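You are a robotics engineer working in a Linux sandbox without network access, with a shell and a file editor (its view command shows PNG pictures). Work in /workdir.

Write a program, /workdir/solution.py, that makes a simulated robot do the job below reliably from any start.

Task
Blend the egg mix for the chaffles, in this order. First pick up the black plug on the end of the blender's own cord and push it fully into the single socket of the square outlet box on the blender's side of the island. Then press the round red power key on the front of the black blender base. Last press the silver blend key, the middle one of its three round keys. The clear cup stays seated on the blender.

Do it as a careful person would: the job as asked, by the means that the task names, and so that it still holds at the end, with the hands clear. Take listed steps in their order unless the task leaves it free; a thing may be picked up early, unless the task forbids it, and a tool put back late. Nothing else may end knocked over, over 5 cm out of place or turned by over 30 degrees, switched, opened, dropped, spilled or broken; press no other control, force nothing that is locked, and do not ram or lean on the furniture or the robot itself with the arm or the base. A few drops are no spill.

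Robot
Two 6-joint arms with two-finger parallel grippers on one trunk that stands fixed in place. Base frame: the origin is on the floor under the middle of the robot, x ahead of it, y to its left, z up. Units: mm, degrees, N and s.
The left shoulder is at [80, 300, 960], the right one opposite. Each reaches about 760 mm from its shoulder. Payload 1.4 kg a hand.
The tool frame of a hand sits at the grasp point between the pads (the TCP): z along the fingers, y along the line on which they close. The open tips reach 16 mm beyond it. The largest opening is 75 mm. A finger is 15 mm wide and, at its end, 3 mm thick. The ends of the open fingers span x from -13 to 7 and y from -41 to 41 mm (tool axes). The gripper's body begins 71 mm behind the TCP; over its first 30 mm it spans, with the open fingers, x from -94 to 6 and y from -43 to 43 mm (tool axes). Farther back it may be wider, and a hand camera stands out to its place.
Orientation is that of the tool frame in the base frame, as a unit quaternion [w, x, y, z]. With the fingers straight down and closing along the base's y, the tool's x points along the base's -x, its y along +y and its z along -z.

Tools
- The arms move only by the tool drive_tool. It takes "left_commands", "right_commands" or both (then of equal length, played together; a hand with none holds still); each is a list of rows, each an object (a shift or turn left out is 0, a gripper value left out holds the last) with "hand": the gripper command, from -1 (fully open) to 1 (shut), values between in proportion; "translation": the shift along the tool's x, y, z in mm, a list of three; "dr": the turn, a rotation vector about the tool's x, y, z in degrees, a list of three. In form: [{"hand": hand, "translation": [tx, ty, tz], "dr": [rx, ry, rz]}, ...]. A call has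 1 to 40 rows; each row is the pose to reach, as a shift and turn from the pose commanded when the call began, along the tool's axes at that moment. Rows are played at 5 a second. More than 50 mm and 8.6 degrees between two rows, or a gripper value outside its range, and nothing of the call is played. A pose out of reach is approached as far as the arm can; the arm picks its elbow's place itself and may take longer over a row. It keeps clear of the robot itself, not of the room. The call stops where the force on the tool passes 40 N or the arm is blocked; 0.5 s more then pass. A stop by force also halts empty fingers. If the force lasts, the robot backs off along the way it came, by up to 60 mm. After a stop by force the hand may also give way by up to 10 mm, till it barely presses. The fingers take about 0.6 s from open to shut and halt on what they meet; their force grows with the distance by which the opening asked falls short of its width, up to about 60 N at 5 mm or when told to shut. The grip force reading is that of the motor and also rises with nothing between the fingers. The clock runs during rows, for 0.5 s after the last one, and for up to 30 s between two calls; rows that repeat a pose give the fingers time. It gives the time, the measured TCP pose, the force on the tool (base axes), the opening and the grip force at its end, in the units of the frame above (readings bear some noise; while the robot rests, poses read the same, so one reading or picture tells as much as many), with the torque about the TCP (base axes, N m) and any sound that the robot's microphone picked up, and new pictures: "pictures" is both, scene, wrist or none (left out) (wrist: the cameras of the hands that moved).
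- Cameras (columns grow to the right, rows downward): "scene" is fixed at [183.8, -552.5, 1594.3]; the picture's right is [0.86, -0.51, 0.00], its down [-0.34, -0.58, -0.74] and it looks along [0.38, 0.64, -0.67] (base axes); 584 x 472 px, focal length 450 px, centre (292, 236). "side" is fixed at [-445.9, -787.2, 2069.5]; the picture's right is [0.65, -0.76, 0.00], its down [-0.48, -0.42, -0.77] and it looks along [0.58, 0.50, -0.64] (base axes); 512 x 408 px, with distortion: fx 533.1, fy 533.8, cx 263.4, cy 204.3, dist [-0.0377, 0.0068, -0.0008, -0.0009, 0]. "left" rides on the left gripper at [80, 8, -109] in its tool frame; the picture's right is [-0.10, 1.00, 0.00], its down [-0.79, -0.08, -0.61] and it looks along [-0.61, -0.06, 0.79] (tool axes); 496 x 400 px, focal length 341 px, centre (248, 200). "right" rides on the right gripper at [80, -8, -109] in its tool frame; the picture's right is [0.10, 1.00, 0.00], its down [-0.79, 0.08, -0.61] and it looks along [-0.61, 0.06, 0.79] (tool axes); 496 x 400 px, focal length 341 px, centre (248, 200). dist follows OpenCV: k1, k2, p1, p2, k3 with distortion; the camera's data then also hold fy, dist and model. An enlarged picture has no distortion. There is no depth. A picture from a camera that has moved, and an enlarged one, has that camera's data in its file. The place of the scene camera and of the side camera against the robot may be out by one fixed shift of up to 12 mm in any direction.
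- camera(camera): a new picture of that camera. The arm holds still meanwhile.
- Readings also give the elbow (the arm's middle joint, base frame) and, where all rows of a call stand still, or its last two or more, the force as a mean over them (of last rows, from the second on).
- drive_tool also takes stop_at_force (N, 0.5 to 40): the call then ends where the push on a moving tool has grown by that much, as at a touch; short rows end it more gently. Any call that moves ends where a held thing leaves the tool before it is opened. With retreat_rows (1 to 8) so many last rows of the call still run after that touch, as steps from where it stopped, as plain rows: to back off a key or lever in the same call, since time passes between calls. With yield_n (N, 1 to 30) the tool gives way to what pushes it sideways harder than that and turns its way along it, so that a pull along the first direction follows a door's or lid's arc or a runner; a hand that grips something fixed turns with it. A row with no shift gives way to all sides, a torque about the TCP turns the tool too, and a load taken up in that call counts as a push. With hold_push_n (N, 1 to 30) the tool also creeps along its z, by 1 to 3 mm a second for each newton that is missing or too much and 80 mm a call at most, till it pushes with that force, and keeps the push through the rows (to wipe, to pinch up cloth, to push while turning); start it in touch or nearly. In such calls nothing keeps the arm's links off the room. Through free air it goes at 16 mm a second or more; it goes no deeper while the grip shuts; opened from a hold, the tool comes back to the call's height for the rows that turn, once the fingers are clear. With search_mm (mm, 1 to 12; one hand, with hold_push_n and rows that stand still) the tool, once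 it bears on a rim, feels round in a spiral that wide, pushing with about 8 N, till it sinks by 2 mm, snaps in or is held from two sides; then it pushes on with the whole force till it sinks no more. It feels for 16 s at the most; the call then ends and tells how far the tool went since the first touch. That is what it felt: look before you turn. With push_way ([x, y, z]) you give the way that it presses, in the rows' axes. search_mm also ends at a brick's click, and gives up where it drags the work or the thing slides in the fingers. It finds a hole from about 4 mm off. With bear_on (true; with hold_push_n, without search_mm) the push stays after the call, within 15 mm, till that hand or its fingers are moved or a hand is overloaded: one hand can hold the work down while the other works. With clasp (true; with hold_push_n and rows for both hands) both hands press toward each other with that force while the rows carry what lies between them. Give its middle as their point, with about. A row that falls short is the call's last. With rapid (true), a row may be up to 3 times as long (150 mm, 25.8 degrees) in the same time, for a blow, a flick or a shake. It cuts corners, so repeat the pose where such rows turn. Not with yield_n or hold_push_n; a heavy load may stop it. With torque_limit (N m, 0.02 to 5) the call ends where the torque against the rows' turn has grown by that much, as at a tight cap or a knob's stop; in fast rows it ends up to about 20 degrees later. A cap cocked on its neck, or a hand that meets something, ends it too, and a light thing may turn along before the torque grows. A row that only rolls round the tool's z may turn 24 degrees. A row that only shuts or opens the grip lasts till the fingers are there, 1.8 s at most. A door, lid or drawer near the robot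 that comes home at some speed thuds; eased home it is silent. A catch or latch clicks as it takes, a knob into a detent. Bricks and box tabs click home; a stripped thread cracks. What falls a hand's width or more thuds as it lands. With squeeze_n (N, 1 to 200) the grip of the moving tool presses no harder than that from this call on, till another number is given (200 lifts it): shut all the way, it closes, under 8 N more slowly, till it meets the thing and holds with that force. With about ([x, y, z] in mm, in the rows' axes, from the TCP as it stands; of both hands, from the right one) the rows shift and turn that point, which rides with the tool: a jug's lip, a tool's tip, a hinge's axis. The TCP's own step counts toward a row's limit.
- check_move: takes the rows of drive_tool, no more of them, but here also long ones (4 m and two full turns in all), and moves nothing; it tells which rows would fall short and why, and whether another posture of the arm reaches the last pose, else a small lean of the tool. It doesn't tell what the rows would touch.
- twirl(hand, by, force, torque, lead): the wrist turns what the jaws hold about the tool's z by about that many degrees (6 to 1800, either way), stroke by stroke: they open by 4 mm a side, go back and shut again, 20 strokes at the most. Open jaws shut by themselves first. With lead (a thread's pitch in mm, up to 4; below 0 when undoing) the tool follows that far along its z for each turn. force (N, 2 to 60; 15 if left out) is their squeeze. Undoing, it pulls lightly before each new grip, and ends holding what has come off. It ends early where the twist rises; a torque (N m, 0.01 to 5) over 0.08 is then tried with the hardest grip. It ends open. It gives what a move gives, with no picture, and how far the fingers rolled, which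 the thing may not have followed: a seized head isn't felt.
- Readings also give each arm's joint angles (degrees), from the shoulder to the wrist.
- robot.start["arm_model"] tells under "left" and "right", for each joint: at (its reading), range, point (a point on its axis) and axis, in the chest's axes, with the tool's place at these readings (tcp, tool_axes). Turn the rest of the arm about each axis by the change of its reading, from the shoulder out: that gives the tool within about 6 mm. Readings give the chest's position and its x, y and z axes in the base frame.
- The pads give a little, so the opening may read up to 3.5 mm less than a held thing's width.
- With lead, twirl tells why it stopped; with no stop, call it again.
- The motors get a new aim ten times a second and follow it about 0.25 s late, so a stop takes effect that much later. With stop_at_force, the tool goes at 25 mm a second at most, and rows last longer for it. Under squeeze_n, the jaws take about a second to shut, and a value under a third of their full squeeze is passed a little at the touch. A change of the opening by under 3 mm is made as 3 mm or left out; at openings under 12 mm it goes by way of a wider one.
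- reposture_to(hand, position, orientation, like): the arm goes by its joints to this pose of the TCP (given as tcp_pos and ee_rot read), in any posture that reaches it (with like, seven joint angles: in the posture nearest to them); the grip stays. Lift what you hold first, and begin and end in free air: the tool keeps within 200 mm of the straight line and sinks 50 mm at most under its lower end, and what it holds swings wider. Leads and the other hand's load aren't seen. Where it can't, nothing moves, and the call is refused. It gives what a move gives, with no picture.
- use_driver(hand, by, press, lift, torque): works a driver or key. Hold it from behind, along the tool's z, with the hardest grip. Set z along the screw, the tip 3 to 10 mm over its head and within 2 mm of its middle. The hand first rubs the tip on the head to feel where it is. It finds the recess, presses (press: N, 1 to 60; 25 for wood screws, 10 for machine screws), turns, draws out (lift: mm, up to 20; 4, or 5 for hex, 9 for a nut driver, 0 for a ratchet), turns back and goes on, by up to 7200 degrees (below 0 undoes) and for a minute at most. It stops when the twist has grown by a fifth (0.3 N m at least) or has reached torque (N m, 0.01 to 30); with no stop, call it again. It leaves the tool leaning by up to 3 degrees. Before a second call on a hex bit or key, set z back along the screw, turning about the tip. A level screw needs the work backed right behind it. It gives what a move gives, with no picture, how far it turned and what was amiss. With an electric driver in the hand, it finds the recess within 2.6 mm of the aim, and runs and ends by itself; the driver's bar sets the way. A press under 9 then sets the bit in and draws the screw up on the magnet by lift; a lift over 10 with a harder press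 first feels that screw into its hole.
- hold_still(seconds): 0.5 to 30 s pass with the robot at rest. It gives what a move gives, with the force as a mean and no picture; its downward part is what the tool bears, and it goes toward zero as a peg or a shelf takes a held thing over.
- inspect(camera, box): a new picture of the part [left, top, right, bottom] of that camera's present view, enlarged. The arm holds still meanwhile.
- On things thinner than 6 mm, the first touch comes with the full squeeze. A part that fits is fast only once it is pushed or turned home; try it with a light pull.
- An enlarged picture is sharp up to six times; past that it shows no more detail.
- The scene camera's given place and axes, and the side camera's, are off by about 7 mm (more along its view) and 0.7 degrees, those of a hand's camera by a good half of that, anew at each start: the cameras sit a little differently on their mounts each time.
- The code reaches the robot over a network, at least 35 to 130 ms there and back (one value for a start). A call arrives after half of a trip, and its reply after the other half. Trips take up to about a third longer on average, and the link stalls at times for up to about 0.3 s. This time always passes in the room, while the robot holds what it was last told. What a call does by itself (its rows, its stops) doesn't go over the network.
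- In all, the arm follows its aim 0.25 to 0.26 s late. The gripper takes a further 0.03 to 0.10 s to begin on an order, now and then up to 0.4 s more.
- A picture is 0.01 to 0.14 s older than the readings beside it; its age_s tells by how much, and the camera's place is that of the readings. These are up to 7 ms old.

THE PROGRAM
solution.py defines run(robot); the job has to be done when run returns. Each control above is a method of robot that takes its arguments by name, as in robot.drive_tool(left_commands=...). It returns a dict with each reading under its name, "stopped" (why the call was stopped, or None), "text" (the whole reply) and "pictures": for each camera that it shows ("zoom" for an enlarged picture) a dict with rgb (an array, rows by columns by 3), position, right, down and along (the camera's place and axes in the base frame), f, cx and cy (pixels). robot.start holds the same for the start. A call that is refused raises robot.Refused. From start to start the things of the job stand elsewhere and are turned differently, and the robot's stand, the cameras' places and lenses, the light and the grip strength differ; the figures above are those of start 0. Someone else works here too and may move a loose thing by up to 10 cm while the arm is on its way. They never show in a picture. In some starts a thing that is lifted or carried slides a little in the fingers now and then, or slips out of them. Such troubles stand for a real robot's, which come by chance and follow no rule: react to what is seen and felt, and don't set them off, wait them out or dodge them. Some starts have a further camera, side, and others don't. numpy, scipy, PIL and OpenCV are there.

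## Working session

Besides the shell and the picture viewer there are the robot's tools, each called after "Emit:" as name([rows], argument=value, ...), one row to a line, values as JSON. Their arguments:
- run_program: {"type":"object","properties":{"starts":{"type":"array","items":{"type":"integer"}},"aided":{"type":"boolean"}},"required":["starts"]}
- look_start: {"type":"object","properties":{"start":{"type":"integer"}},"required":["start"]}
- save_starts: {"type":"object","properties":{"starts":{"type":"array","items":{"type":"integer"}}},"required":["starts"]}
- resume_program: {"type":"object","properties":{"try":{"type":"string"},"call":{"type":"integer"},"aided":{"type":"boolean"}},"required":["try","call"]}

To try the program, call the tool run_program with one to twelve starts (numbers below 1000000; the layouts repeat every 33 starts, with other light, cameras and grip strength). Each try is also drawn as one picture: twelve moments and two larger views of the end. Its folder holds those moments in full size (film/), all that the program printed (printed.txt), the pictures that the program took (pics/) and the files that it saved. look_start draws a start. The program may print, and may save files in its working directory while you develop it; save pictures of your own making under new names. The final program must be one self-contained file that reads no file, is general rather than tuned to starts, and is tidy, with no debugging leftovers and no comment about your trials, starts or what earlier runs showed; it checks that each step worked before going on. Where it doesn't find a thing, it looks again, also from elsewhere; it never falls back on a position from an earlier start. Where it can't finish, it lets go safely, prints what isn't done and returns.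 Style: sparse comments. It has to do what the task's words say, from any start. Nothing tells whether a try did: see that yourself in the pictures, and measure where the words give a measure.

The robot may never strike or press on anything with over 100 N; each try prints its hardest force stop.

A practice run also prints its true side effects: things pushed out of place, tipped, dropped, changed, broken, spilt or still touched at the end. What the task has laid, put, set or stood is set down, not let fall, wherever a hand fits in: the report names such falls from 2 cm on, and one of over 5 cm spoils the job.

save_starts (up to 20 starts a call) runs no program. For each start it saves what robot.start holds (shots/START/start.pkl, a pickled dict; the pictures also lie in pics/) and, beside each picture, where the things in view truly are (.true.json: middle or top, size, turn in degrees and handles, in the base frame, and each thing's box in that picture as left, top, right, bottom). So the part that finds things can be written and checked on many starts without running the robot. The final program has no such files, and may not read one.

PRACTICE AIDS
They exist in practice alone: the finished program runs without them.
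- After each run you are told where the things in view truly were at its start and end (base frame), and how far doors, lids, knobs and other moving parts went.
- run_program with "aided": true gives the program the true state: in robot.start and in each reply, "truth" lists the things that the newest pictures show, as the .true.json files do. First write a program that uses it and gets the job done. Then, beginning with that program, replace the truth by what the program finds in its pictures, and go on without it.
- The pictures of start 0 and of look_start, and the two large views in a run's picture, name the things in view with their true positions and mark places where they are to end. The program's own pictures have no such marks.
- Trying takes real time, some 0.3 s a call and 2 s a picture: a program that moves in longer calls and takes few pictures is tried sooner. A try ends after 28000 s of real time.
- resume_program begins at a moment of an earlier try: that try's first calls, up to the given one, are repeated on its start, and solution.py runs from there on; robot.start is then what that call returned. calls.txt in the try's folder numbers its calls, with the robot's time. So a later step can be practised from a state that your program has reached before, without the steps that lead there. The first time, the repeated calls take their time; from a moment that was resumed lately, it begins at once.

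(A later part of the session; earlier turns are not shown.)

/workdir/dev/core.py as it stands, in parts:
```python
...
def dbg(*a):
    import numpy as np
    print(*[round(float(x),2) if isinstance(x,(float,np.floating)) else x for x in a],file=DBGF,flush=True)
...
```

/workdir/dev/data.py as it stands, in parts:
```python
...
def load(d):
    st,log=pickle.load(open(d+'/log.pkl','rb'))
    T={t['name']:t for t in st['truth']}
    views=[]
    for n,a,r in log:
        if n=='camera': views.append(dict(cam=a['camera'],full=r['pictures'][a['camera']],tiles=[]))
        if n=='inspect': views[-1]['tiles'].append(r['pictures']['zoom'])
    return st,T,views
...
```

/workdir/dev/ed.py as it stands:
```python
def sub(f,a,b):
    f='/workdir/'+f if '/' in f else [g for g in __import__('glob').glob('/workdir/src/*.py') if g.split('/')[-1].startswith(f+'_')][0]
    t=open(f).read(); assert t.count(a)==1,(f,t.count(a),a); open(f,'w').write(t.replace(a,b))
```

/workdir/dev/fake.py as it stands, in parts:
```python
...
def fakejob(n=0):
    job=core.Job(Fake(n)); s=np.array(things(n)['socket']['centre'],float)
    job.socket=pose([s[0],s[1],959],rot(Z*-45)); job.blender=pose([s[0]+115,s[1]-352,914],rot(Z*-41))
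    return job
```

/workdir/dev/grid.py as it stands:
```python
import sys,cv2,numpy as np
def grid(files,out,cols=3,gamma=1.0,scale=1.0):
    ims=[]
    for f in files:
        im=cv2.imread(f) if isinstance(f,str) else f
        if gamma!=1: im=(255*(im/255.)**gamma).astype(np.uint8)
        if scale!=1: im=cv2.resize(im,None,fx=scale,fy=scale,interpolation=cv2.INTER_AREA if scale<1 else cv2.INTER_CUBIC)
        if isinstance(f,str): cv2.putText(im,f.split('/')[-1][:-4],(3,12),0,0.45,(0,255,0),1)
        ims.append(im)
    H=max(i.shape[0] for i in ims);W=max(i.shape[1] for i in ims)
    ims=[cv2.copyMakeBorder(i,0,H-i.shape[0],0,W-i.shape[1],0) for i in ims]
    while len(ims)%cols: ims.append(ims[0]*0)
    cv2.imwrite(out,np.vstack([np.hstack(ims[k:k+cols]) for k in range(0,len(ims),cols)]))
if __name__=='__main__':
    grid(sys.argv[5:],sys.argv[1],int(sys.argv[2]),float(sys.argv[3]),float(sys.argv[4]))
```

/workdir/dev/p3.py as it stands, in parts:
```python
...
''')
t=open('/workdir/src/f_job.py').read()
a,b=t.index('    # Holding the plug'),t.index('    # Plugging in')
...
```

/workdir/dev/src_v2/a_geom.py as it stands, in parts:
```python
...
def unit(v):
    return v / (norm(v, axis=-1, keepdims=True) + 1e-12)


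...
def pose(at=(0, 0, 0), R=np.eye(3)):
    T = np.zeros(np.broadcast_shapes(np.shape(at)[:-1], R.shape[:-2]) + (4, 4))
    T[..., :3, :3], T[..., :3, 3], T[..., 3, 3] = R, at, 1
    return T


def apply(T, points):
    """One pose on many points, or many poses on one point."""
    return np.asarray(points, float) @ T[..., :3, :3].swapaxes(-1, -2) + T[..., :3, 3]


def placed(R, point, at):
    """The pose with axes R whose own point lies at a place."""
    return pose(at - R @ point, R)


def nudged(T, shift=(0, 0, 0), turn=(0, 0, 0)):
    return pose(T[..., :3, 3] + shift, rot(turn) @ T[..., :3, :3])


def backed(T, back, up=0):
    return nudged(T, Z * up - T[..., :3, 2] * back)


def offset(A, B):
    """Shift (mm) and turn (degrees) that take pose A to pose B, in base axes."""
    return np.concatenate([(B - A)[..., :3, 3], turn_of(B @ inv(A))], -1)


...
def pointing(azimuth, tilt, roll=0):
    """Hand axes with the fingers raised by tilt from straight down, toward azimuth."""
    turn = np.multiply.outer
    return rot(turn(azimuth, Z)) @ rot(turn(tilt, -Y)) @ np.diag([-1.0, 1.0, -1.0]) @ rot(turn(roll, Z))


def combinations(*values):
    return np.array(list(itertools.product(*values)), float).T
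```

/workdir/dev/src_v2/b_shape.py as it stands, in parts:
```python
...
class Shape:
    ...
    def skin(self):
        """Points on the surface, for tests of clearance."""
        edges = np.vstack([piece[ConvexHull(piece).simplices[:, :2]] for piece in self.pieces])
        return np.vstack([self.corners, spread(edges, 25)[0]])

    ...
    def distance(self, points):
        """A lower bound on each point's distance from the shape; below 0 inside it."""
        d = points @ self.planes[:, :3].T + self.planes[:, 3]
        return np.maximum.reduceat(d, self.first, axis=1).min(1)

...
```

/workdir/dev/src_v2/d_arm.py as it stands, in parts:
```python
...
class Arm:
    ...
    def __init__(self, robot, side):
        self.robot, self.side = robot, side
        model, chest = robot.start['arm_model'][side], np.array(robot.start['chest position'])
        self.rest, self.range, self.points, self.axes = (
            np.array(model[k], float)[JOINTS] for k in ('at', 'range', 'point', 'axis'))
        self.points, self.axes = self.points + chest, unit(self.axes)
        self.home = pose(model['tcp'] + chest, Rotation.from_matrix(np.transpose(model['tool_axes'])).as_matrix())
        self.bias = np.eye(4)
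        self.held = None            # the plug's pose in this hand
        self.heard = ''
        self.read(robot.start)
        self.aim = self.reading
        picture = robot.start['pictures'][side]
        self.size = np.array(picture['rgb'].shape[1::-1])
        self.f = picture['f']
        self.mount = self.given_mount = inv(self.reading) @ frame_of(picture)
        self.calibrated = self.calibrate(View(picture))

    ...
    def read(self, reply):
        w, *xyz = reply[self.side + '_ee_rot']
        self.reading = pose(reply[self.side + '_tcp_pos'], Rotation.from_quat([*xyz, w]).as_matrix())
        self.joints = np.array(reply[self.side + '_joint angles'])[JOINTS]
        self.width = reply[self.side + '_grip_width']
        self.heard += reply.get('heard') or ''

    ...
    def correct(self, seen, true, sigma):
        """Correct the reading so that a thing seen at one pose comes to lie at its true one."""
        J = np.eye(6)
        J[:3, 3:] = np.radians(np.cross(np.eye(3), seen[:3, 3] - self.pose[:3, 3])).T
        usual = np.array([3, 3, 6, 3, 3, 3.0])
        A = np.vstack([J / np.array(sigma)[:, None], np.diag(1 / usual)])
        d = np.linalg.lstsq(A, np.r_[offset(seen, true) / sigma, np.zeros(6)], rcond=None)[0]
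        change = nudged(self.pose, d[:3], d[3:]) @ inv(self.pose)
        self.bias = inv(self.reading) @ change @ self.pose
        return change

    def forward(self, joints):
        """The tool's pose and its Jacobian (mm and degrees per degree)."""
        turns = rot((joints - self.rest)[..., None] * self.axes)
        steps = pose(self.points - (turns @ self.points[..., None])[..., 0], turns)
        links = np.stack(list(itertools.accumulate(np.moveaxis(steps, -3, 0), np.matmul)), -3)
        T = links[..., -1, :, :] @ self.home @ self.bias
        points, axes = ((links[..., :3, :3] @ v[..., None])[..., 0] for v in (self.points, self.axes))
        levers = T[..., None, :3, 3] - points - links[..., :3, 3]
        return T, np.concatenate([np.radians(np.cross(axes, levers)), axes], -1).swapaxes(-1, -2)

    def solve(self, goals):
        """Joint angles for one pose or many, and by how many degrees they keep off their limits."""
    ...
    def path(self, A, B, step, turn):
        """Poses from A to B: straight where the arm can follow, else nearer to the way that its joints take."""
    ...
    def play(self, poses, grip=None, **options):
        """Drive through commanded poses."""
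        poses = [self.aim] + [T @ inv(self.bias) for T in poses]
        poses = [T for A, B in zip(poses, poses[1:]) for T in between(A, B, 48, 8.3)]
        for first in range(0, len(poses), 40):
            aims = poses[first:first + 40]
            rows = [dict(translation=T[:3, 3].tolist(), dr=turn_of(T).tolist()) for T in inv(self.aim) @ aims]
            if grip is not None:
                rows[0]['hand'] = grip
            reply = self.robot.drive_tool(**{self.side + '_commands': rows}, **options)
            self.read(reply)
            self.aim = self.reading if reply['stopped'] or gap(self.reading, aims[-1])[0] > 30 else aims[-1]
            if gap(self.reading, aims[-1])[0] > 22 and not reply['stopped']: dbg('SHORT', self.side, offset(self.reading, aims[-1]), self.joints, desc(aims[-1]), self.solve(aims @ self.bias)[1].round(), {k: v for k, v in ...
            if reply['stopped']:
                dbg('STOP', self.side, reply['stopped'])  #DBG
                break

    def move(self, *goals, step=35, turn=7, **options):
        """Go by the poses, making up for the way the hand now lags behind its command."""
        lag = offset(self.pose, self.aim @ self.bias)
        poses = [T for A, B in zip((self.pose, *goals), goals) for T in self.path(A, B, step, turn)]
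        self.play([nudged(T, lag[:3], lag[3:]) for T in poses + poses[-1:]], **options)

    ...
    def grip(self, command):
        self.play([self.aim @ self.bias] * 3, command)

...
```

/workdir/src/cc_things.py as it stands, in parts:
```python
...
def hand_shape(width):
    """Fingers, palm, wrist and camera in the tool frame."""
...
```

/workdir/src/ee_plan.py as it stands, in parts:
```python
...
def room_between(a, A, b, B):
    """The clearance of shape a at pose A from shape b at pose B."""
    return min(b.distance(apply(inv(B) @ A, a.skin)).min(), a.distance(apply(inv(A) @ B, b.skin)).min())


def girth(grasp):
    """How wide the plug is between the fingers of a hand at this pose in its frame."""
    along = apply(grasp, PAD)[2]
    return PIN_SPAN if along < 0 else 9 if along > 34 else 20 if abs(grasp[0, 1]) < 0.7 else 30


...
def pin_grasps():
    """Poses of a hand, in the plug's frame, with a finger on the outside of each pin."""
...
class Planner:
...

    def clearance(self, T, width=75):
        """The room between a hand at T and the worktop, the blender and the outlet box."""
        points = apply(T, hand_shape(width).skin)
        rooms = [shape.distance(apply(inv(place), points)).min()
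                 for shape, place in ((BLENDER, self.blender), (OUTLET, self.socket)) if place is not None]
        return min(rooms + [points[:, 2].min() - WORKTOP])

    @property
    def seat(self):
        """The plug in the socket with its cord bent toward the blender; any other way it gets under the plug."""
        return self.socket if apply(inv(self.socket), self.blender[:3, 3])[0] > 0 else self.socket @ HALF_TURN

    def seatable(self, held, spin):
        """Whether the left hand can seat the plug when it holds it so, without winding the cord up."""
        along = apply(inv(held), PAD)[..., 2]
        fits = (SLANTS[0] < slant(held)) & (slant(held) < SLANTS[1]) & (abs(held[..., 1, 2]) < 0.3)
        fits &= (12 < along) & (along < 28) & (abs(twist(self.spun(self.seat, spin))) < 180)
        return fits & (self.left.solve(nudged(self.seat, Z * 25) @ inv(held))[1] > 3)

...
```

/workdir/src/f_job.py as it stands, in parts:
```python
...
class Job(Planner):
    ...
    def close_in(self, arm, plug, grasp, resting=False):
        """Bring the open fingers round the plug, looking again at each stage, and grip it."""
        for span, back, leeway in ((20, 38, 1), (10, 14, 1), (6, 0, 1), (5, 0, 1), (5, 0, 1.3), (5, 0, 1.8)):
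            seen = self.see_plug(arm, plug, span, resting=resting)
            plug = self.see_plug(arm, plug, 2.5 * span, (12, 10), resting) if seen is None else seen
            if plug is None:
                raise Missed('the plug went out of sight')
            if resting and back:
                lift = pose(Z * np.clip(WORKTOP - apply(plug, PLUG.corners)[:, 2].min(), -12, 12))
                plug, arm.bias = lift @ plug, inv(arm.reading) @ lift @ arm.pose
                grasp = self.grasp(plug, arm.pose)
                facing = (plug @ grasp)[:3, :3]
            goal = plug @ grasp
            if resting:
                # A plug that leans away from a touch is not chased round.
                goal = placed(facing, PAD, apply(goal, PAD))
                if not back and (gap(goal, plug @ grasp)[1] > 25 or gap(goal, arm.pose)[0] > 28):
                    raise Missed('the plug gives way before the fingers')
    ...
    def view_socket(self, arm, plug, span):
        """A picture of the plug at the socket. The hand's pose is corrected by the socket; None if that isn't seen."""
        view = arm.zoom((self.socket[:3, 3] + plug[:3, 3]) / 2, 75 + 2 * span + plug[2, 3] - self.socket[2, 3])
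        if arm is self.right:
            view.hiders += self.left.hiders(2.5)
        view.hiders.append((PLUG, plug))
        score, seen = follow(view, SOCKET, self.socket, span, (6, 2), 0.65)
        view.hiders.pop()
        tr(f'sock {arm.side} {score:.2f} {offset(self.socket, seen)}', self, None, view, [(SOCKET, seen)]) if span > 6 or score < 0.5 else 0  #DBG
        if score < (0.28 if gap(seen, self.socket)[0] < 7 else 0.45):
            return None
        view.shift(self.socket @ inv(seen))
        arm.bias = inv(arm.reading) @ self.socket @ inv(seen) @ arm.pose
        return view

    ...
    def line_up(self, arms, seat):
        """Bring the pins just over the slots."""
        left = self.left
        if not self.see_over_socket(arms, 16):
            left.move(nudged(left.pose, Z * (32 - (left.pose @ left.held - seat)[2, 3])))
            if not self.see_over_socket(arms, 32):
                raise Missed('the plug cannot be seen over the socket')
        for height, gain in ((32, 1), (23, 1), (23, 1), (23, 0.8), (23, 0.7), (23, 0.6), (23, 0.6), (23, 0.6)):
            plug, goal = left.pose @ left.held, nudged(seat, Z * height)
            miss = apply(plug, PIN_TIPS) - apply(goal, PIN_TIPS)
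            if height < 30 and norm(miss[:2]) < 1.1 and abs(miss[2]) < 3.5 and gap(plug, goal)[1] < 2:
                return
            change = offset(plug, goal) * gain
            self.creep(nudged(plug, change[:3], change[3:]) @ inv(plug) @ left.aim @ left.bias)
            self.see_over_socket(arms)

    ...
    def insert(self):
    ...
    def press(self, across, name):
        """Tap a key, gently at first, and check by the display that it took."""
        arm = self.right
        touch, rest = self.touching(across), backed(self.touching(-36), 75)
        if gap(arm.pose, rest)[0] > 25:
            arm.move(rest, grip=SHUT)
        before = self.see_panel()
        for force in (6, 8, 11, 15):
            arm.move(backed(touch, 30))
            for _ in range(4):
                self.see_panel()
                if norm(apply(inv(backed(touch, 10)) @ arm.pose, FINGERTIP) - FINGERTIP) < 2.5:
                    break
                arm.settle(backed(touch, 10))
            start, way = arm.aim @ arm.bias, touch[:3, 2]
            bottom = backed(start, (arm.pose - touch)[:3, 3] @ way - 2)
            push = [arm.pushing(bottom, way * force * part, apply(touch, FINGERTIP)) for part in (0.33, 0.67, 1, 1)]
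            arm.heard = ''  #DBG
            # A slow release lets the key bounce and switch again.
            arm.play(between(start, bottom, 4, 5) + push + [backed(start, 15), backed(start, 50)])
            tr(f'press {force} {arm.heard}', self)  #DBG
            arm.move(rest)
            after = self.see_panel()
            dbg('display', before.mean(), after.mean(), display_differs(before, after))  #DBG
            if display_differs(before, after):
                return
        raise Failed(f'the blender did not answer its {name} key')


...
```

```bash
cd /workdir; cat dev/ds.py; cat dev/fake.py | head -40; ls /tmp/tr.pkl; cat shots/2/pics/*scene.true.json | python -c "
import json,sys; d=json.load(sys.stdin); print(json.dumps(d)[:2500])"; cd dev; time python t12.py
```

```text
import sys; sys.path.insert(0,'/workdir/dev')
from fake import *
from grid import grid
import glob,time
DS={int(f.split('start')[1].split('/')[0]):pickle.load(open(f,'rb')) for f in sorted(glob.glob('/workdir/runs/020_*/out.pkl'))}
def up(v,items=(),pts=None,k=.55,label=''):
    im=draw(v,list(items))
    if pts is not None:
        for u in v.project(pts): cv2.circle(im,tuple(u.round().astype(int)),2,(0,255,255),-1)
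    im=cv2.resize(im[::-1,::-1],None,fx=k,fy=k,interpolation=cv2.INTER_AREA)
    cv2.putText(im,label,(2,14),0,.5,(0,255,255),1); return im
import sys; sys.path.insert(0,'/workdir/dev')
from core import *
import core
class Fake:
    def __init__(s,n=0): s.start=pickle.load(open(f'/workdir/shots/{n}/start.pkl','rb')); s.truth={}; s.clock=0
def things(n):
    j=json.load(open(f'/workdir/shots/{n}/pics/000_scene.true.json'))
    return {t['name']:t for t in (j if isinstance(j,list) else j['things'])}
def fakejob(n=0):
    job=core.Job(Fake(n)); s=np.array(things(n)['socket']['centre'],float)
    job.socket=pose([s[0],s[1],959],rot(Z*-45)); job.blender=pose([s[0]+115,s[1]-352,914],rot(Z*-41))
    return job
/tmp/tr.pkl
{"time_s": 0.0, "things": [{"name": "blender plug", "centre": [597.0, 56.0, 947.0], "size": [32.0, 20.0, 67.0], "yaw": -122.0, "tilt": 5, "foot_top_z": [913.0, 982.0], "box": [323, 231, 335, 260]}, {"name": "socket", "centre": [589.0, 313.0, 948.0], "size": [84.0, 84.0, 22.0], "yaw": 135.0, "tilt": 0, "foot_top_z": [937.0, 959.0], "box": [242, 182, 282, 204]}, {"name": "power key", "centre": [620.0, -86.0, 1016.0], "handles": [[618.0, -88.0, 1017.0]], "moves": "slides", "axis": [0.6, 0.69, -0.4], "now": -0.0, "shut_open": [0.0, 2.0], "box": [381, 244, 393, 255]}, {"name": "blend key", "centre": [647.0, -110.0, 1016.0], "handles": [[646.0, -112.0, 1017.0]], "moves": "slides", "axis": [0.6, 0.69, -0.4], "now": -0.0, "shut_open": [0.0, 2.0], "box": [401, 245, 412, 256]}, {"name": "blender cord", "centre": [659.0, 114.0, 937.0], "corners": [[599.0, 53.0, 986.0], [625.0, 11.0, 927.0], [745.0, 156.0, 917.0], [697.0, 205.0, 918.0]], "top_z": 1013.0, "box": [312, 209, 355, 260]}, {"name": "measuring jug", "centre": [712.0, 387.0, 986.0], "size": [173.0, 120.0, 145.0],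 "yaw": 135.0, "tilt": 0, "foot_top_z": [914.0, 1059.0], "handles": [[655.0, 444.0, 994.0]], "box": [255, 124, 320, 191]}, {"name": "pulse key", "centre": [674.0, -134.0, 1016.0], "handles": [[673.0, -135.0, 1017.0]], "moves": "slides", "axis": [0.6, 0.69, -0.4], "now": -0.0, "shut_open": [0.0, 2.0], "box": [420, 247, 431, 257]}, {"name": "blender base", "centre": [704.0, -38.0, 1020.0], "size": [186.0, 229.0, 212.0], "yaw": 139.0, "tilt": 0, "foot_top_z": [914.0, 1126.0], "box": [351, 160, 451, 295]}]}
calib left 0.94 [-1.6  1.4 -2.6  0.   0.1 -0. ]
calib right 0.96 [-0.4  0.6 -3.6  0.   0.1 -0. ]
== 33 0 hook 169.0 tilt 1.0 30
  grasp az -26 tilt 42 roll 15 at 59 skew 2 slant 40 girth 9 spare 23 room 66 free 13 sight 0.9 worth -14 twist 119
  give L [-68.  91. -82.] R [70. 85. 20.] cord [ 0.3  0.9 -0.1] hook [-0.9  0.3  0.3] [-169.  -59.  124.] 4 tw 130.0 pitch 0.0 -12.0
  take L [ -68.   84. -100.] R [ 55.  85. -80.] cord [ 0.6  0.8 -0.1] hook [-0.2  0.  -1. ] [-166.  -58.  124.] 30 tw 15.0
  give L [ -68.   84. -100.] R [ 55.  85. 100.] cord [ 0.6  0.8 -0.1] hook [-0.2  0.  -1. ] [-166.  -58.  124.] 8 tw 15.0 pitch 0.0 -12.0
  take L [ -77.   60. -118.] R [55. 85. 40.] cord [ 0.6  0.8 -0.1] hook [ 0.6 -0.5 -0.6] [-166.  -58.  124.] 20 tw -45.0
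  SEAT -92.0
  0.9s 1.5s
== 35 2 hook 58.0 tilt 6.0 30
  grasp az -30 tilt 58 roll 0 at 18 skew 2 slant 64 girth 30 spare 71 room 16 free 19 sight 1.0 worth 7 twist 9
  give L [-62.  83. -99.] R [ 55.  85. 100.] cord [ 0.6  0.8 -0.1] hook [-0.2  0.  -1. ] [-166.  -58.  124.] 6 tw 16.0 pitch 0.0 -12.0
  take L [ -77.   60. -118.] R [55. 85. 40.] cord [ 0.6  0.8 -0.1] hook [ 0.6 -0.5 -0.6] [-166.  -58.  124.] 20 tw -44.0
  SEAT -96.0
  0.5s 0.9s
== 36 3 hook -62.0 tilt 5.0 30
  grasp az 26 tilt 58 roll 0 at 18 skew 2 slant 62 girth 30 spare 25 room 17 free 17 sight 1.0 worth 35 twist -110
  SEAT -94.0
  0.6s 0.0s
== 37 4 hook 109.0 tilt 8.0 30
  grasp az 18 tilt 58 roll 0 at 18 skew 5 slant 52 girth 30 spare 42 room 17 free 15 sight 1.0 worth 4 twist 66
  give L [-63.  81. -97.] R [ 40.  85. 100.] cord [ 0.4  0.9 -0. ] hook [-0.2  0.1 -1. ] [-170.  -57.  125.] 9 tw 33.0 pitch 25.0 -14.0
  take L [ -76.   55. -149.] R [55. 85. 60.] cord [ 0.2  0.9 -0.3] hook [ 0.4 -0.3 -0.9] [-173.  -59.  121.] 20 tw 9.0
  SEAT -88.0
  0.7s 0.9s
== 46 13 hook 150.0 tilt 2.0 29
  grasp az -46 tilt 58 roll 0 at 59 skew 5 slant 59 girth 9 spare 22 room 57 free 12 sight 1.0 worth -14 twist 101
  give L [-51.  90. -98.] R [70. 85. 20.] cord [ 0.3  0.9 -0.1] hook [-0.9  0.3  0.3] [-214.  -49.  134.] 4 tw 132.0 pitch 0.0 -12.0
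  take L [ -53.   84. -100.] R [ 70.  85. -80.] cord [ 0.3  0.9 -0.1] hook [-0.2 -0.  -1. ] [-169.  -59.  124.] 30 tw 32.0
  give L [ -68.   84. -100.] R [ 55.  85. 100.] cord [ 0.6  0.8 -0.1] hook [-0.2  0.  -1. ] [-166.  -58.  124.] 8 tw 17.0 pitch 0.0 -12.0
  take L [ -70.   76. -105.] R [55. 85. 20.] cord [ 0.6  0.8 -0.1] hook [ 0.8 -0.6 -0.3] [-166.  -58.  124.] 20 tw -63.0
  SEAT -93.0
  0.8s 1.6s
== 47 14 hook 33.0 tilt 5.0 30
  grasp az 26 tilt 58 roll 0 at 18 skew 8 slant 55 girth 20 spare 28 room 9 free 14 sight 1.0 worth 32 twist -17
  SEAT -96.0
  0.6s 0.0s
== 48 15 hook -146.0 tilt 64.0 30
  grasp az -18 tilt 58 roll -105 at 59 skew 3 slant 33 girth 9 spare 19 room 13 free 14 sight 0.8 worth -11 twist -192
  give L [ -68.   74. -141.] R [85. 85. 20.] cord [ 0.1  1.  -0.1] hook [-0.9  0.1  0.3] [-217.  -51.  134.] 3 tw -212.0 pitch 0.0 -12.0
  take L [ -68.   84. -100.] R [ 55.  85. 100.] cord [ 0.6  0.8 -0.1] hook [ 0.2 -0.   1. ] [-167.  -58.  124.] 30 tw -162.0
  SEAT -92.0
  1.5s 0.6s
== 50 17 hook -132.0 tilt 67.0 30
  grasp az -14 tilt 58 roll -90 at 59 skew 0 slant 25 girth 9 spare 32 room 14 free 15 sight 0.7 worth -9 twist -177
  give L [ -72.   83. -103.] R [85. 85. -0.] cord [ 0.1  1.  -0.1] hook [-1.   0.1  0. ] [-218.  -51.  134.] 2 tw -230.0 pitch 0.0 -12.0
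  take L [ -68.   84. -100.] R [ 55.  85. 100.] cord [ 0.6  0.8 -0.1] hook [ 0.2 -0.   1. ] [-167.  -58.  124.] 30 tw -160.0
  SEAT -91.0
  1.5s 0.7s
== 51 18 hook -53.0 tilt 94.0 29
  grasp az -6 tilt 38 roll 0 at 18 skew 12 slant -57 girth 20 spare 21 room 6 free 21 sight 0.5 worth -15 twist 143
  give L [-68.  93.  86.] R [55. 85.  0.] cord [ 0.6  0.8 -0.1] hook [ 0.8 -0.6 -0. ] [-166.  -58.  124.] 6 tw -83.0 pitch 0.0 -12.0
  take L [ -70.   76. -105.] R [55. 85. 20.] cord [ 0.6  0.8 -0.1] hook [ 0.8 -0.6 -0.3] [-166.  -58.  124.] 20 tw -63.0
  SEAT -93.0
  0.7s 0.9s
== 53 20 hook -172.0 tilt 5.0 30
  grasp az -18 tilt 46 roll 0 at 59 skew 4 slant 43 girth 9 spare 34 room 69 free 14 sight 0.9 worth -12 twist 139
  give L [-66.  95. -86.] R [70. 85. 20.] cord [ 0.3  0.9 -0.1] hook [-0.9  0.3  0.3] [-214.  -49.  134.] 4 tw 131.0 pitch 0.0 -12.0
  take L [ -53.   84. -100.] R [ 70.  85. -80.] cord [ 0.3  0.9 -0.1] hook [-0.2 -0.  -1. ] [-169.  -59.  124.] 30 tw 31.0
  give L [ -68.   84. -100.] R [ 55.  85. 100.] cord [ 0.6  0.8 -0.1] hook [-0.2  0.  -1. ] [-166.  -58.  124.] 8 tw 16.0 pitch 0.0 -12.0
  take L [ -70.   76. -105.] R [55. 85. 20.] cord [ 0.6  0.8 -0.1] hook [ 0.8 -0.6 -0.3] [-166.  -58.  124.] 20 tw -64.0
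  SEAT -97.0
  1.0s 1.6s
== 61 28 hook 72.0 tilt 93.0 30
  grasp az -30 tilt 30 roll 0 at 59 skew 8 slant -62 girth 9 spare 19 room 4 free 13 sight 0.5 worth -30 twist 82
  give L [-53.  79.  78.] R [ 70.  70. -20.] cord [ 0.3  0.9 -0.3] hook [ 0.9 -0.2  0.3] [-169.  -60.  121.] 5 tw -87.0 pitch 0.0 -12.0
  take L [ -55.   76. -105.] R [70. 85. 20.] cord [ 0.3  0.9 -0.1] hook [ 0.9 -0.3 -0.3] [-215.  -49.  134.] 20 tw -47.0
  SEAT -94.0
  1.1s 0.9s
== 63 30 hook -117.0 tilt 4.0 30
  grasp az -26 tilt 58 roll 0 at 18 skew 0 slant 54 girth 30 spare 66 room 11 free 13 sight 1.0 worth 35 twist -168
  SEAT -94.0
  0.7s 0.0s
real	0m21.781s
user	0m21.405s
sys	0m0.432s
```

```bash
cd /workdir; cp -r src dev/src_v3; cat > dev/t21.py <<'EOF'
from fake import *
job=fakejob(0)
def clear(T,w):
    P=hand_shape(w).skin@T[:,:3,:3].swapaxes(1,2)+T[:,None,:3,3]
    d=BLENDER.distance(apply(inv(job.blender),P.reshape(-1,3))).reshape(len(T),-1).min(1)
    return np.minimum(d,P[...,2].min(1)-WORKTOP)
az,tilt,roll=combinations(range(10,101,10),(55,65,75,85,95,105,115),range(-110,111,10))
wide=inv(placed(pointing(0,60),PAD,WAIST)); thin=inv(placed(pointing(90,58),PAD,WAIST))
G=pin_grasps()
for i,g in enumerate(G): print(i,np.degrees(np.arccos(g[2,2])).round(),apply(g,PAD)[2].round(1),'sight',norm(unit(apply(g,job.right.mount[:3,3]))[:2]).round(2),[ (round(room_between(hand_shape(48),g,hand_shape(girth(inv(h))+22),inv(h))),int(np.degrees(np.arccos(g[:3,2]@inv(h)[:3,2])))) for h in (wide,thin)])
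for sx,sy in ((560,250),(560,380),(655,250),(655,380)):
  job.socket=pose([sx,sy,959],rot(Z*-45)); job.blender=pose([sx+115,sy-352,914],rot(Z*-41))
  print('socket',sx,sy)
  for pl in [(-165,-70,125),(-175,-60,200),(-175,-60,260),(-210,-60,135),(-210,-60,200),(-200,-110,170),(-250,-90,135),(-250,-90,200),(-230,-140,160)]:
    R=placed(pointing(az,tilt,roll),PAD,apply(job.blender,pl))
    rs=np.minimum(job.right.solve(R)[1],job.right.solve(backed(R,70))[1]); R=R[rs>5]; rs=rs[rs>5]
    rc=np.minimum(clear(R,48),clear(backed(R,70),48)); ok=rc>40; R,rs,rc=R[ok],rs[ok],rc[ok]
    out=[]
    for gi in (0,1,2,6,7,8):
        b=[]
        for h in (wide,thin):
            P=R@inv(G[gi]); L=P@inv(h); e=(L[:,0,2]>0)&(L[:,2,2]<.4)&(P[:,:3,0]@unit(job.blender[:3,0]-Z)>.3)
            if not e.any(): b.append(-9); continue
            ls=np.minimum(job.left.solve(L[e])[1],job.left.solve(backed(L[e],70))[1]); lc=clear(L[e],48)
            b.append(int(np.where(lc>35,np.minimum(ls,rs[e]),-9).max()))
        out.append(b)
    print('  ',pl,apply(job.blender,pl).round(),len(R),out)
EOF
cd dev; time python t21.py
```

```text
calib left 0.94 [-1.6  1.4 -2.6  0.   0.1 -0. ]
calib right 0.96 [-0.4  0.6 -3.6  0.   0.1 -0. ]
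0 0.0 -12.0 sight 0.52 [(21, 120), (11, 122)]
1 25.0 -12.4 sight 0.15 [(22, 116), (14, 97)]
2 25.0 -14.0 sight 0.81 [(23, 116), (13, 147)]
3 50.0 -11.4 sight 0.27 [(20, 108), (5, 72)]
4 50.0 -14.3 sight 0.98 [(25, 108), (13, 171)]
5 75.0 -12.9 sight 0.97 [(20, 97), (14, 163)]
6 0.0 -12.0 sight 0.52 [(19, 120), (13, 122)]
7 25.0 -12.4 sight 0.15 [(22, 116), (14, 147)]
8 25.0 -14.0 sight 0.81 [(23, 116), (15, 97)]
9 50.0 -11.4 sight 0.27 [(21, 108), (11, 171)]
10 50.0 -14.3 sight 0.98 [(25, 108), (11, 72)]
11 75.0 -12.9 sight 0.97 [(21, 97), (-8, 47)]
socket 560 250
   (-165, -70, 125) [ 505.  -47. 1039.] 485 [[31, -9], [36, -100], [25, -9], [-9, -9], [-100, -9], [-9, -9]]
   (-175, -60, 200) [ 504.  -32. 1114.] 781 [[33, -100], [37, -9], [27, -9], [-100, -9], [-100, -9], [-9, -9]]
   (-175, -60, 260) [ 504.  -32. 1174.] 886 [[33, -100], [37, -9], [26, -100], [-100, -9], [-100, -9], [-9, -9]]
   (-210, -60, 135) [ 477.  -10. 1049.] 619 [[35, 13], [37, 10], [24, 13], [-100, -9], [5, -9], [-9, -9]]
   (-210, -60, 200) [ 477.  -10. 1114.] 866 [[36, 7], [38, -9], [25, -100], [-100, -9], [0, -9], [-9, -9]]
   (-200, -110, 170) [ 452.  -54. 1084.] 825 [[31, 6], [36, 9], [23, 6], [-100, -9], [5, -9], [-9, -9]]
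   (-250, -90, 135) [ 427.   -6. 1049.] 795 [[33, 14], [36, 15], [25, 15], [0, -9], [6, -9], [-9, -9]]
   (-250, -90, 200) [ 427.   -6. 1114.] 980 [[36, 10], [39, 2], [25, 15], [-100, -9], [2, -9], [-9, -9]]
   (-230, -140, 160) [ 410.  -57. 1074.] 816 [[31, 15], [37, 9], [18, 3], [-100, -9], [6, -9], [-9, -9]]
socket 560 380
   (-165, -70, 125) [ 505.   83. 1039.] 486 [[11, -9], [18, -100], [24, -9], [-9, -9], [5, -9], [-9, -9]]
   (-175, -60, 200) [ 504.   98. 1114.] 760 [[29, -100], [38, -9], [24, -9], [-100, -9], [-100, -9], [-9, -9]]
   (-175, -60, 260) [ 504.   98. 1174.] 788 [[33, -100], [36, -9], [29, -100], [-100, -9], [-100, -9], [-100, -9]]
   (-210, -60, 135) [ 477.  120. 1049.] 614 [[23, 3], [33, 6], [18, -9], [-100, -9], [2, -9], [-9, -9]]
   (-210, -60, 200) [ 477.  120. 1114.] 858 [[34, -100], [36, -9], [26, -100], [-100, -9], [-100, -9], [-9, -9]]
   (-200, -110, 170) [ 452.   76. 1084.] 902 [[34, 14], [37, 7], [24, 9], [-100, -9], [11, -9], [-9, -9]]
   (-250, -90, 135) [ 427.  124. 1049.] 836 [[31, 4], [32, 7], [25, 6], [-100, -9], [10, -9], [-9, -9]]
   (-250, -90, 200) [ 427.  124. 1114.] 1086 [[32, -100], [35, -100], [25, 3], [-100, -9], [0, -9], [-9, -9]]
   (-230, -140, 160) [ 410.   73. 1074.] 966 [[33, 14], [38, 12], [24, 9], [-100, -9], [9, -9], [-9, -9]]
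socket 655 250
   (-165, -70, 125) [ 600.  -47. 1039.] 485 [[19, -9], [34, -100], [10, -9], [-9, -9], [-100, -9], [-9, -9]]
   (-175, -60, 200) [ 599.  -32. 1114.] 727 [[31, -100], [36, -9], [17, -9], [-100, -9], [-100, -9], [-9, -9]]
   (-175, -60, 260) [ 599.  -32. 1174.] 735 [[31, -100], [33, -9], [21, -100], [-100, -9], [-100, -9], [-100, -9]]
   (-210, -60, 135) [ 572.  -10. 1049.] 607 [[31, -100], [34, -100], [13, -100], [-100, -9], [-100, -9], [-9, -9]]
   (-210, -60, 200) [ 572.  -10. 1114.] 836 [[33, -100], [36, -9], [23, -100], [-100, -9], [-100, -9], [-9, -9]]
   (-200, -110, 170) [ 547.  -54. 1084.] 804 [[30, -100], [34, -100], [22, -100], [-100, -9], [-100, -9], [-9, -9]]
   (-250, -90, 135) [ 522.   -6. 1049.] 769 [[34, 15], [36, 6], [18, -9], [-100, -9], [7, -9], [-9, -9]]
   (-250, -90, 200) [ 522.   -6. 1114.] 945 [[35, -100], [37, -100], [22, 8], [-100, -9], [-3, -9], [-9, -9]]
   (-230, -140, 160) [ 505.  -57. 1074.] 784 [[28, 7], [34, -100], [27, -100], [-100, -9], [3, -9], [-9, -9]]
socket 655 380
   (-165, -70, 125) [ 600.   83. 1039.] 426 [[11, -9], [22, -100], [-9, -9], [-9, -9], [-100, -9], [-9, -9]]
   (-175, -60, 200) [ 599.   98. 1114.] 569 [[30, -100], [34, -9], [24, -9], [-100, -9], [-100, -9], [-100, -9]]
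   (-175, -60, 260) [ 599.   98. 1174.] 601 [[35, -100], [34, -9], [29, -9], [-100, -9], [-100, -9], [-9, -9]]
   (-210, -60, 135) [ 572.  120. 1049.] 501 [[25, -100], [33, -100], [17, -100], [-100, -9], [-100, -9], [-9, -9]]
   (-210, -60, 200) [ 572.  120. 1114.] 645 [[33, -100], [37, -9], [27, -100], [-100, -9], [-100, -9], [-100, -9]]
   (-200, -110, 170) [ 547.   76. 1084.] 849 [[33, -100], [35, -100], [25, -3], [-100, -9], [0, -9], [-9, -9]]
   (-250, -90, 135) [ 522.  124. 1049.] 749 [[30, -100], [32, -100], [25, -100], [-100, -9], [10, -9], [-9, -9]]
   (-250, -90, 200) [ 522.  124. 1114.] 924 [[34, -100], [36, -100], [27, -100], [-100, -9], [-100, -9], [-100, -9]]
   (-230, -140, 160) [ 505.   73. 1074.] 885 [[33, 7], [35, 5], [25, -9], [-100, -9], [10, -9], [-9, -9]]
real	0m26.553s
user	0m40.885s
sys	0m3.373s
```

```bash
cd /workdir; grep -h "MISSED\|FAILED" runs/02[2-6]*/dbg.txt | cut -c1-60 | sort | uniq -c | sort -rn; for f in runs/02[2-6]*/dbg.txt; do echo "$f: $(grep -E 'pushed|slipped' $f | tr '\n' ';' | cut -c1-150)"; done | sed 's/runs.//; s/.dbg.txt//; s/pushed//g'; ls runs/026_start2; cat runs/026_start2/printed.txt | head -20
```

```text
     35 MISSED the plug went out of sight
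     19 MISSED the plug gives way before the fingers
     14 MISSED the plug cannot be gripped where it lies
      9 MISSED the plug cannot be seen over the socket
      5 FAILED the plug was not found
      4 MISSED the fingers did not close squarely on the plug
      4 FAILED the plug is not in the socket: the plug cannot be gri
      3 MISSED the plug slipped out of the fingers
      3 MISSED the plug did not go home
      2 MISSED the plug has turned away
      2 FAILED the plug is not in the socket: the plug went out of s
      1 FAILED the plug is not in the socket: the plug gives way bef
      1 FAILED row 1 steps farther than a row can; nothing moved
022_start0: 
022_start13:  28  6.57; 31  6.14; 34  4.65; 36  5.28; 28  nan; 31  nan; 34  nan; 36  nan;
022_start15: 
022_start18:  28  nan; 31  nan; 34  5.72; 36  5.92;MISSED the plug slipped out of the fingers;
022_start2: 
022_start4: 
022_start6: 
022_start7:  28 snap -0.22;
023_start18: 
024_start13: 
025_start0:  28  5.7; 31 snap 0.32;
025_start12:  28 snap nan;
025_start13: 
025_start15: 
025_start17: 
025_start18:  28 snap -0.1;
025_start2: 
025_start20: 
025_start28: MISSED the plug slipped out of the fingers; 28  4.04; 31 snap -0.11;
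025_start6:  28 snap 0.13;
026_start0:  28 snap nan;
026_start13:  28 snap 0.35;
026_start15:  28 snap -0.31;
026_start17:  28 snap nan;
026_start18:  28  4.55; 31 snap nan;
026_start2:  28 snap nan;
026_start20:  28  nan; 31  3.99;MISSED the plug slipped out of the fingers;
026_start28: 
calls.txt
dbg.txt
film
film.png
kept.pkl
pics
printed.txt
shots.png
solution.py
```

```bash
cd /workdir; cat > /tmp/p1.py <<'EOF'
import sys; sys.path.insert(0,'/workdir/dev')
from ed import sub
sub('d',"""        self.bias = np.eye(4)
""","""        self.error = np.zeros(6)    # the shift and turn from the reading to the true pose
""")
sub('d',"""    @property
    def pose(self):
        return self.reading @ self.bias
""","""    def corrected(self, T, sign=1):
        return nudged(T, sign * self.error[:3], sign * self.error[3:])

    @property
    def pose(self):
        return self.corrected(self.reading)

    @pose.setter
    def pose(self, T):
        self.error = offset(self.reading, T)

    @property
    def command(self):
        return self.corrected(self.aim)
""")
sub('d',"self.bias = inv(self.reading) @ change @ self.pose","self.pose = change @ self.pose")
sub('d',"T = links[..., -1, :, :] @ self.home @ self.bias","T = self.corrected(links[..., -1, :, :] @ self.home)")
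sub('d',"[T @ inv(self.bias) for T in poses]","[self.corrected(T, -1) for T in poses]")
sub('d',"""            self.aim = self.reading if reply['stopped'] or gap(self.reading, aims[-1])[0] > 30 else aims[-1]
""","""            short = reply['stopped'] or gap(self.reading, aims[-1])[0] > 30
            self.aim = self.reading if short else aims[-1]
""")
sub('d',"self.solve(aims @ self.bias)[1]","self.solve(self.corrected(np.array(aims)))[1]")
sub('d',"""            if reply['stopped']:
                dbg('STOP', self.side, reply['stopped'])  #DBG
                break
""","""            if reply['stopped']: dbg('STOP', self.side, reply['stopped'])  #DBG
            if short:
                break
""")
sub('d',"lag = offset(self.pose, self.aim @ self.bias)","lag = offset(self.pose, self.command)")
sub('d',"self.play([self.aim @ self.bias] * 3, command)","self.play([self.command] * 3, command)")
t=open('/workdir/src/f_job.py').read()
t=t.replace("left.aim @ left.bias","left.command").replace("arm.aim @ arm.bias","arm.command")
t=t.replace("plug, arm.bias = lift @ plug, inv(arm.reading) @ lift @ arm.pose","plug, arm.pose = lift @ plug, lift @ arm.pose")
t=t.replace("arm.bias = inv(arm.reading) @ ","arm.pose = ")
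open('/workdir/src/f_job.py','w').write(t)
EOF
python /tmp/p1.py; grep -n "bias" src/*.py dev/core.py; grep -n "Refused\|SHORT" runs/026_start28/dbg.txt | cut -c1-330 | head; sed -n 1,12p runs/026_start2/calls.txt | cut -c1-200
```

```text
71:SHORT right [-17.7  34.1 -21.7  -2.1   1.7   3.7] [ 41.9  43.6  77.2 -30.3 102.6 -92. ] [ 33.  87. -93.] [25. 26. 26. 26. 26. 26. 26. 26. 26.] {}
72:SHORT right [-11.3  22.  -12.2  -3.2   0.8   4.5] [ 43.4  44.6  76.7 -31.  104.9 -91.2] [ 33.  87. -94.] [26. 25. 25. 25.] {}
73:SHORT right [-20.8  37.5 -22.9  -5.4   1.5   8.2] [ 43.9  45.1  75.7 -29.8 104.7 -91.8] [ 37.  85. -96.] [24. 23. 23.] {}
78:SHORT right [ 1.8 -0.8 29.5  0.5 -2.9 -0.3] [ 45.2  51.2  74.8 -45.1 106.8 -84.6] [ 28. 102. -83.] [33. 32. 32.] {}
79:SHORT right [-0.9  0.6 42.   1.3 -4.6  0.7] [ 45.1  51.2  73.7 -43.3 106.7 -85.4] [ 29. 103. -84.] [30. 30.] {}
83:SHORT right [  3.7 -14.1  23.8   5.2  -2.3  -2.6] [ 48.7  40.1  97.9 -51.6 107.6 -87.3] [ 28.  98. -83.] [33. 32. 32. 31. 28. 28.] {}
84:SHORT right [-152.5 -406.5   91.5   76.3   65.3  -60.8] [ 48.7  38.4  97.5 -46.7 107.6 -87.3] [ 4. 40.  8.] [32. 32. 38. 45. 52. 59. 61. 62. 63. 65. 62. 54. 50. 47. 43. 40. 36. 33. 30. 27. 24. 20. 20.] {}
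86:SHORT left [-35.7 -65.1 -25.4  -5.    7.   -9.6] [ 20.4  28.9  63.9  45.2  92.1 -42.2] [-36.  38.  33.] [33. 27. 32. 35. 37. 38. 37. 37.] {}
87:SHORT left [-36.4 -64.2 -24.5  -4.6   7.   -9.8] [ 20.6  28.8  64.4  44.8  92.2 -41.6] [-36.  38.  33.] [38. 37. 37. 37.] {}
88:SHORT left [-36.8 -57.3 -22.2  -4.    8.   -9.5] [ 21.3  28.3  66.2  42.4  92.5 -41.3] [-36.  38.  33.] [38. 37. 37. 37.] {}
1 2.4 s drive_tool
2 4.2 s drive_tool
3 5.6 s drive_tool
4 5.7 s camera
5 5.8 s inspect
6 8.2 s drive_tool
7 8.2 s camera
8 8.3 s inspect
9 11.1 s drive_tool
10 12.6 s drive_tool
11 12.7 s inspect
12 16.3 s inspect
```

```bash
cd /workdir; grep -h SHORT runs/026*/dbg.txt | cut -c1-260 | head -30
```

```text
SHORT right [ -4.5  16.8 -15.4   6.1 -10.1  -3.3] [  5.8  13.7 130.3 -50.   46.   91.8] [47. 98. 91.] [9. 8. 6. 5. 3. 3.] {}
SHORT right [-24.6  14.  -52.3   5.7  -8.9  -3.4] [ 4.4 -1.5 72.9 70.2 95.   0.6] [-1. 47.  3.] [12. 20. 29. 33. 34. 36. 40. 42. 44. 46. 49. 51. 54. 56. 52. 48. 44. 40. 37. 37.] {}
SHORT left [ 0.2 -2.9 23.4 -0.2 -0.4 -0.3] [-18.7  37.1  67.   34.8  38.3 -42.9] [-44.  63.   1.] [36. 35. 34. 33. 32. 32.] {'stops so far': 1}
SHORT right [ -5.6  18.1 -13.5  -0.8   3.1   0.7] [ 21.1  57.5  65.5 -46.6  39.9  66.1] [72. 97. 58.] [35. 35.] {}
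SHORT right [ -8.2  17.9 -17.8  -1.4   4.4   1.8] [ 22.8  59.1  62.1 -44.7  42.   65.6] [73. 96. 59.] [36. 36. 36.] {}
SHORT right [ -8.5  15.8 -21.6  -1.6   4.6   2.1] [ 23.   59.3  60.9 -43.   41.3  65.9] [74. 95. 60.] [35. 35.] {}
SHORT right [ -8.7  13.9 -25.3  -1.8   5.    2.3] [ 23.   59.3  61.1 -43.   41.3  65.8] [74. 95. 61.] [34. 34.] {}
SHORT right [  4.9 -17.3  33.4   2.2  -5.2  -2.6] [ 22.   45.6  86.7 -37.1  51.7 100.2] [ 58.  90. 100.] [36. 38. 36. 31. 27. 22. 18. 18.] {}
SHORT left [ -6.1   0.9 -25.1   0.4   3.7  -0.2] [  4.1  30.6  77.9  19.7 127.7  27.1] [42. 58.  2.] [46. 46. 46. 46. 46. 46. 46. 47. 47. 48. 48. 46. 46.] {}
SHORT right [-23.8  -1.3  -5.4  -2.8  11.4  16.2] [ 15.4  72.4  37.2 -79.6   3.1  60.7] [119.  94.  12.] [-100. -100. -100.] {}
SHORT right [-35.2  -0.7 -11.5  -4.5  17.8  24.4] [ 15.4  74.1  34.9 -81.2   3.1  63.3] [127.  96.  19.] [-100. -100. -100.] {}
SHORT right [  7.8  15.   14.8  41.7 -86.9   8.9] [ 18.9  86.2  18.5 -80.9   9.8 113.7] [131.  94. -49.] [-100. -100. -100.] {}
SHORT right [ 23.2 -50.3   3.   41.8 -87.1   8.7] [ 18.7  86.3  18.3 -81.8   9.8 115. ] [131.  94. -49.] [-100. -100. -100. -100. -100. -100.] {}
SHORT right [-139.9 -325.2   66.3  -79.6    2.4  -66.7] [ 18.6  79.5  33.3 -85.7   9.9 111.7] [ 4. 34.  6.] [ 8. 15. 20. 25. 30. 33. 35. 38. 41. 43. 46. 49. 52. 55. 58. 58. 52. 46. 40. 34. 29. 23. 18. 18.] {}
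SHORT right [   5.1  -10.4 -130.8    9.2    5.2    2.6] [ 13.1  42.1 103.  -87.5  45.3 117.1] [ 61. 118. 103.] [   9.   15.   19.   16.   13.    9.    5.    2. -100. -100. -100. -100. -100. -100.] {}
SHORT right [ 32.5  42.1 -87.4   9.1   3.5   2.4] [ 13.4  44.  102.6 -87.6  45.8 117.5] [ 61. 118. 103.] [-100. -100. -100. -100. -100.] {}
SHORT right [ 45.   59.5 -81.3  19.9  10.    1.8] [ 14.   45.4 101.5 -87.6  46.9 117.6] [ 53. 124. 117.] [-100. -100. -100. -100. -100. -100. -100. -100. -100.] {}
SHORT right [ 42.9  55.2 -75.9  19.4   9.3   2.3] [ 14.8  46.5 100.6 -87.6  48.4 117.6] [ 53. 124. 117.] [-100. -100. -100. -100. -100. -100. -100. -100. -100.] {}
SHORT right [ 40.6  50.  -71.3  19.    8.8   2.5] [ 15.5  47.6  99.9 -87.6  49.5 117.6] [ 53. 124. 117.] [-100. -100. -100. -100. -100. -100. -100. -100.] {}
SHORT right [  9.5  18.2 -23.6   7.8  21.    9.8] [ 19.5  69.5  70.5 -88.3  54.3 117.7] [ 60. 117. 118.] [  -3.   -2.   -2.   -1.   -0.    0. -100. -100. -100. -100.] {}
SHORT right [  2.6  10.2 -20.7   6.3  21.8  12.9] [ 20.9  72.5  66.1 -87.8  58.3 116.1] [ 60. 117. 118.] [  -3.   -1.    0. -100. -100. -100. -100.] {}
SHORT right [  3.8  15.9 -38.6  12.   45.1  25.8] [ 21.1  74.9  62.1 -87.4  57.9 115.7] [ 63. 112. 142.] [-100. -100. -100. -100. -100. -100. -100.] {}
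SHORT right [  1.5   9.2 -21.   16.6  41.7  25.6] [ 22.5  77.3  55.2 -80.   58.3 114.6] [ 62. 115. 143.] [-100. -100. -100. -100. -100. -100. -100.] {}
SHORT right [ -1.5  10.3 -32.    7.9  21.3  14.6] [ 22.7  85.1  42.  -84.8  63.6 117.3] [ 56. 127. 120.] [   2.    1.    1.    1. -100. -100. -100. -100.] {'stops so far': 4}
SHORT right [ -2.2  11.8 -29.    7.5  19.7  15.6] [ 23.1  84.2  44.3 -85.2  65.2 117.5] [ 56. 127. 120.] [   0.    0.    0. -100. -100. -100. -100.] {'stops so far': 4}
SHORT right [ -0.9  11.8 -29.1   7.1  19.9  15.8] [ 23.2  84.5  44.  -85.8  65.7 117.5] [ 56. 127. 120.] [  -0.    0.    0. -100. -100. -100. -100.] {'stops so far': 4}
SHORT right [ -7.   10.7 -29.7   4.5  18.4   9.9] [ 23.5  81.1  51.3 -88.   67.4 117.5] [ 51. 124. 118.] [-100. -100. -100. -100. -100.] {'stops so far': 5}
SHORT right [ -6.5   9.7 -27.8   4.7  17.6   9.8] [ 23.7  80.4  52.9 -88.   67.5 117.5] [ 51. 124. 118.] [-100. -100. -100. -100. -100.] {'stops so far': 5}
SHORT right [-33.4 -43.2 -42.7   0.2  -0.3  -0. ] [ 23.7  80.3  53.3 -88.1  67.5 117.5] [ 54. 131.  97.] [-100. -100. -100. -100. -100. -100.] {'stops so far': 5}
SHORT right [ 0.8 -5.7 21.7  0.7 -3.5 -0.4] [ 30.7  31.5  97.7 -30.6  66.9 -81.1] [ 53.  85. -80.] [36. 36.] {'stops so far': 5}
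```

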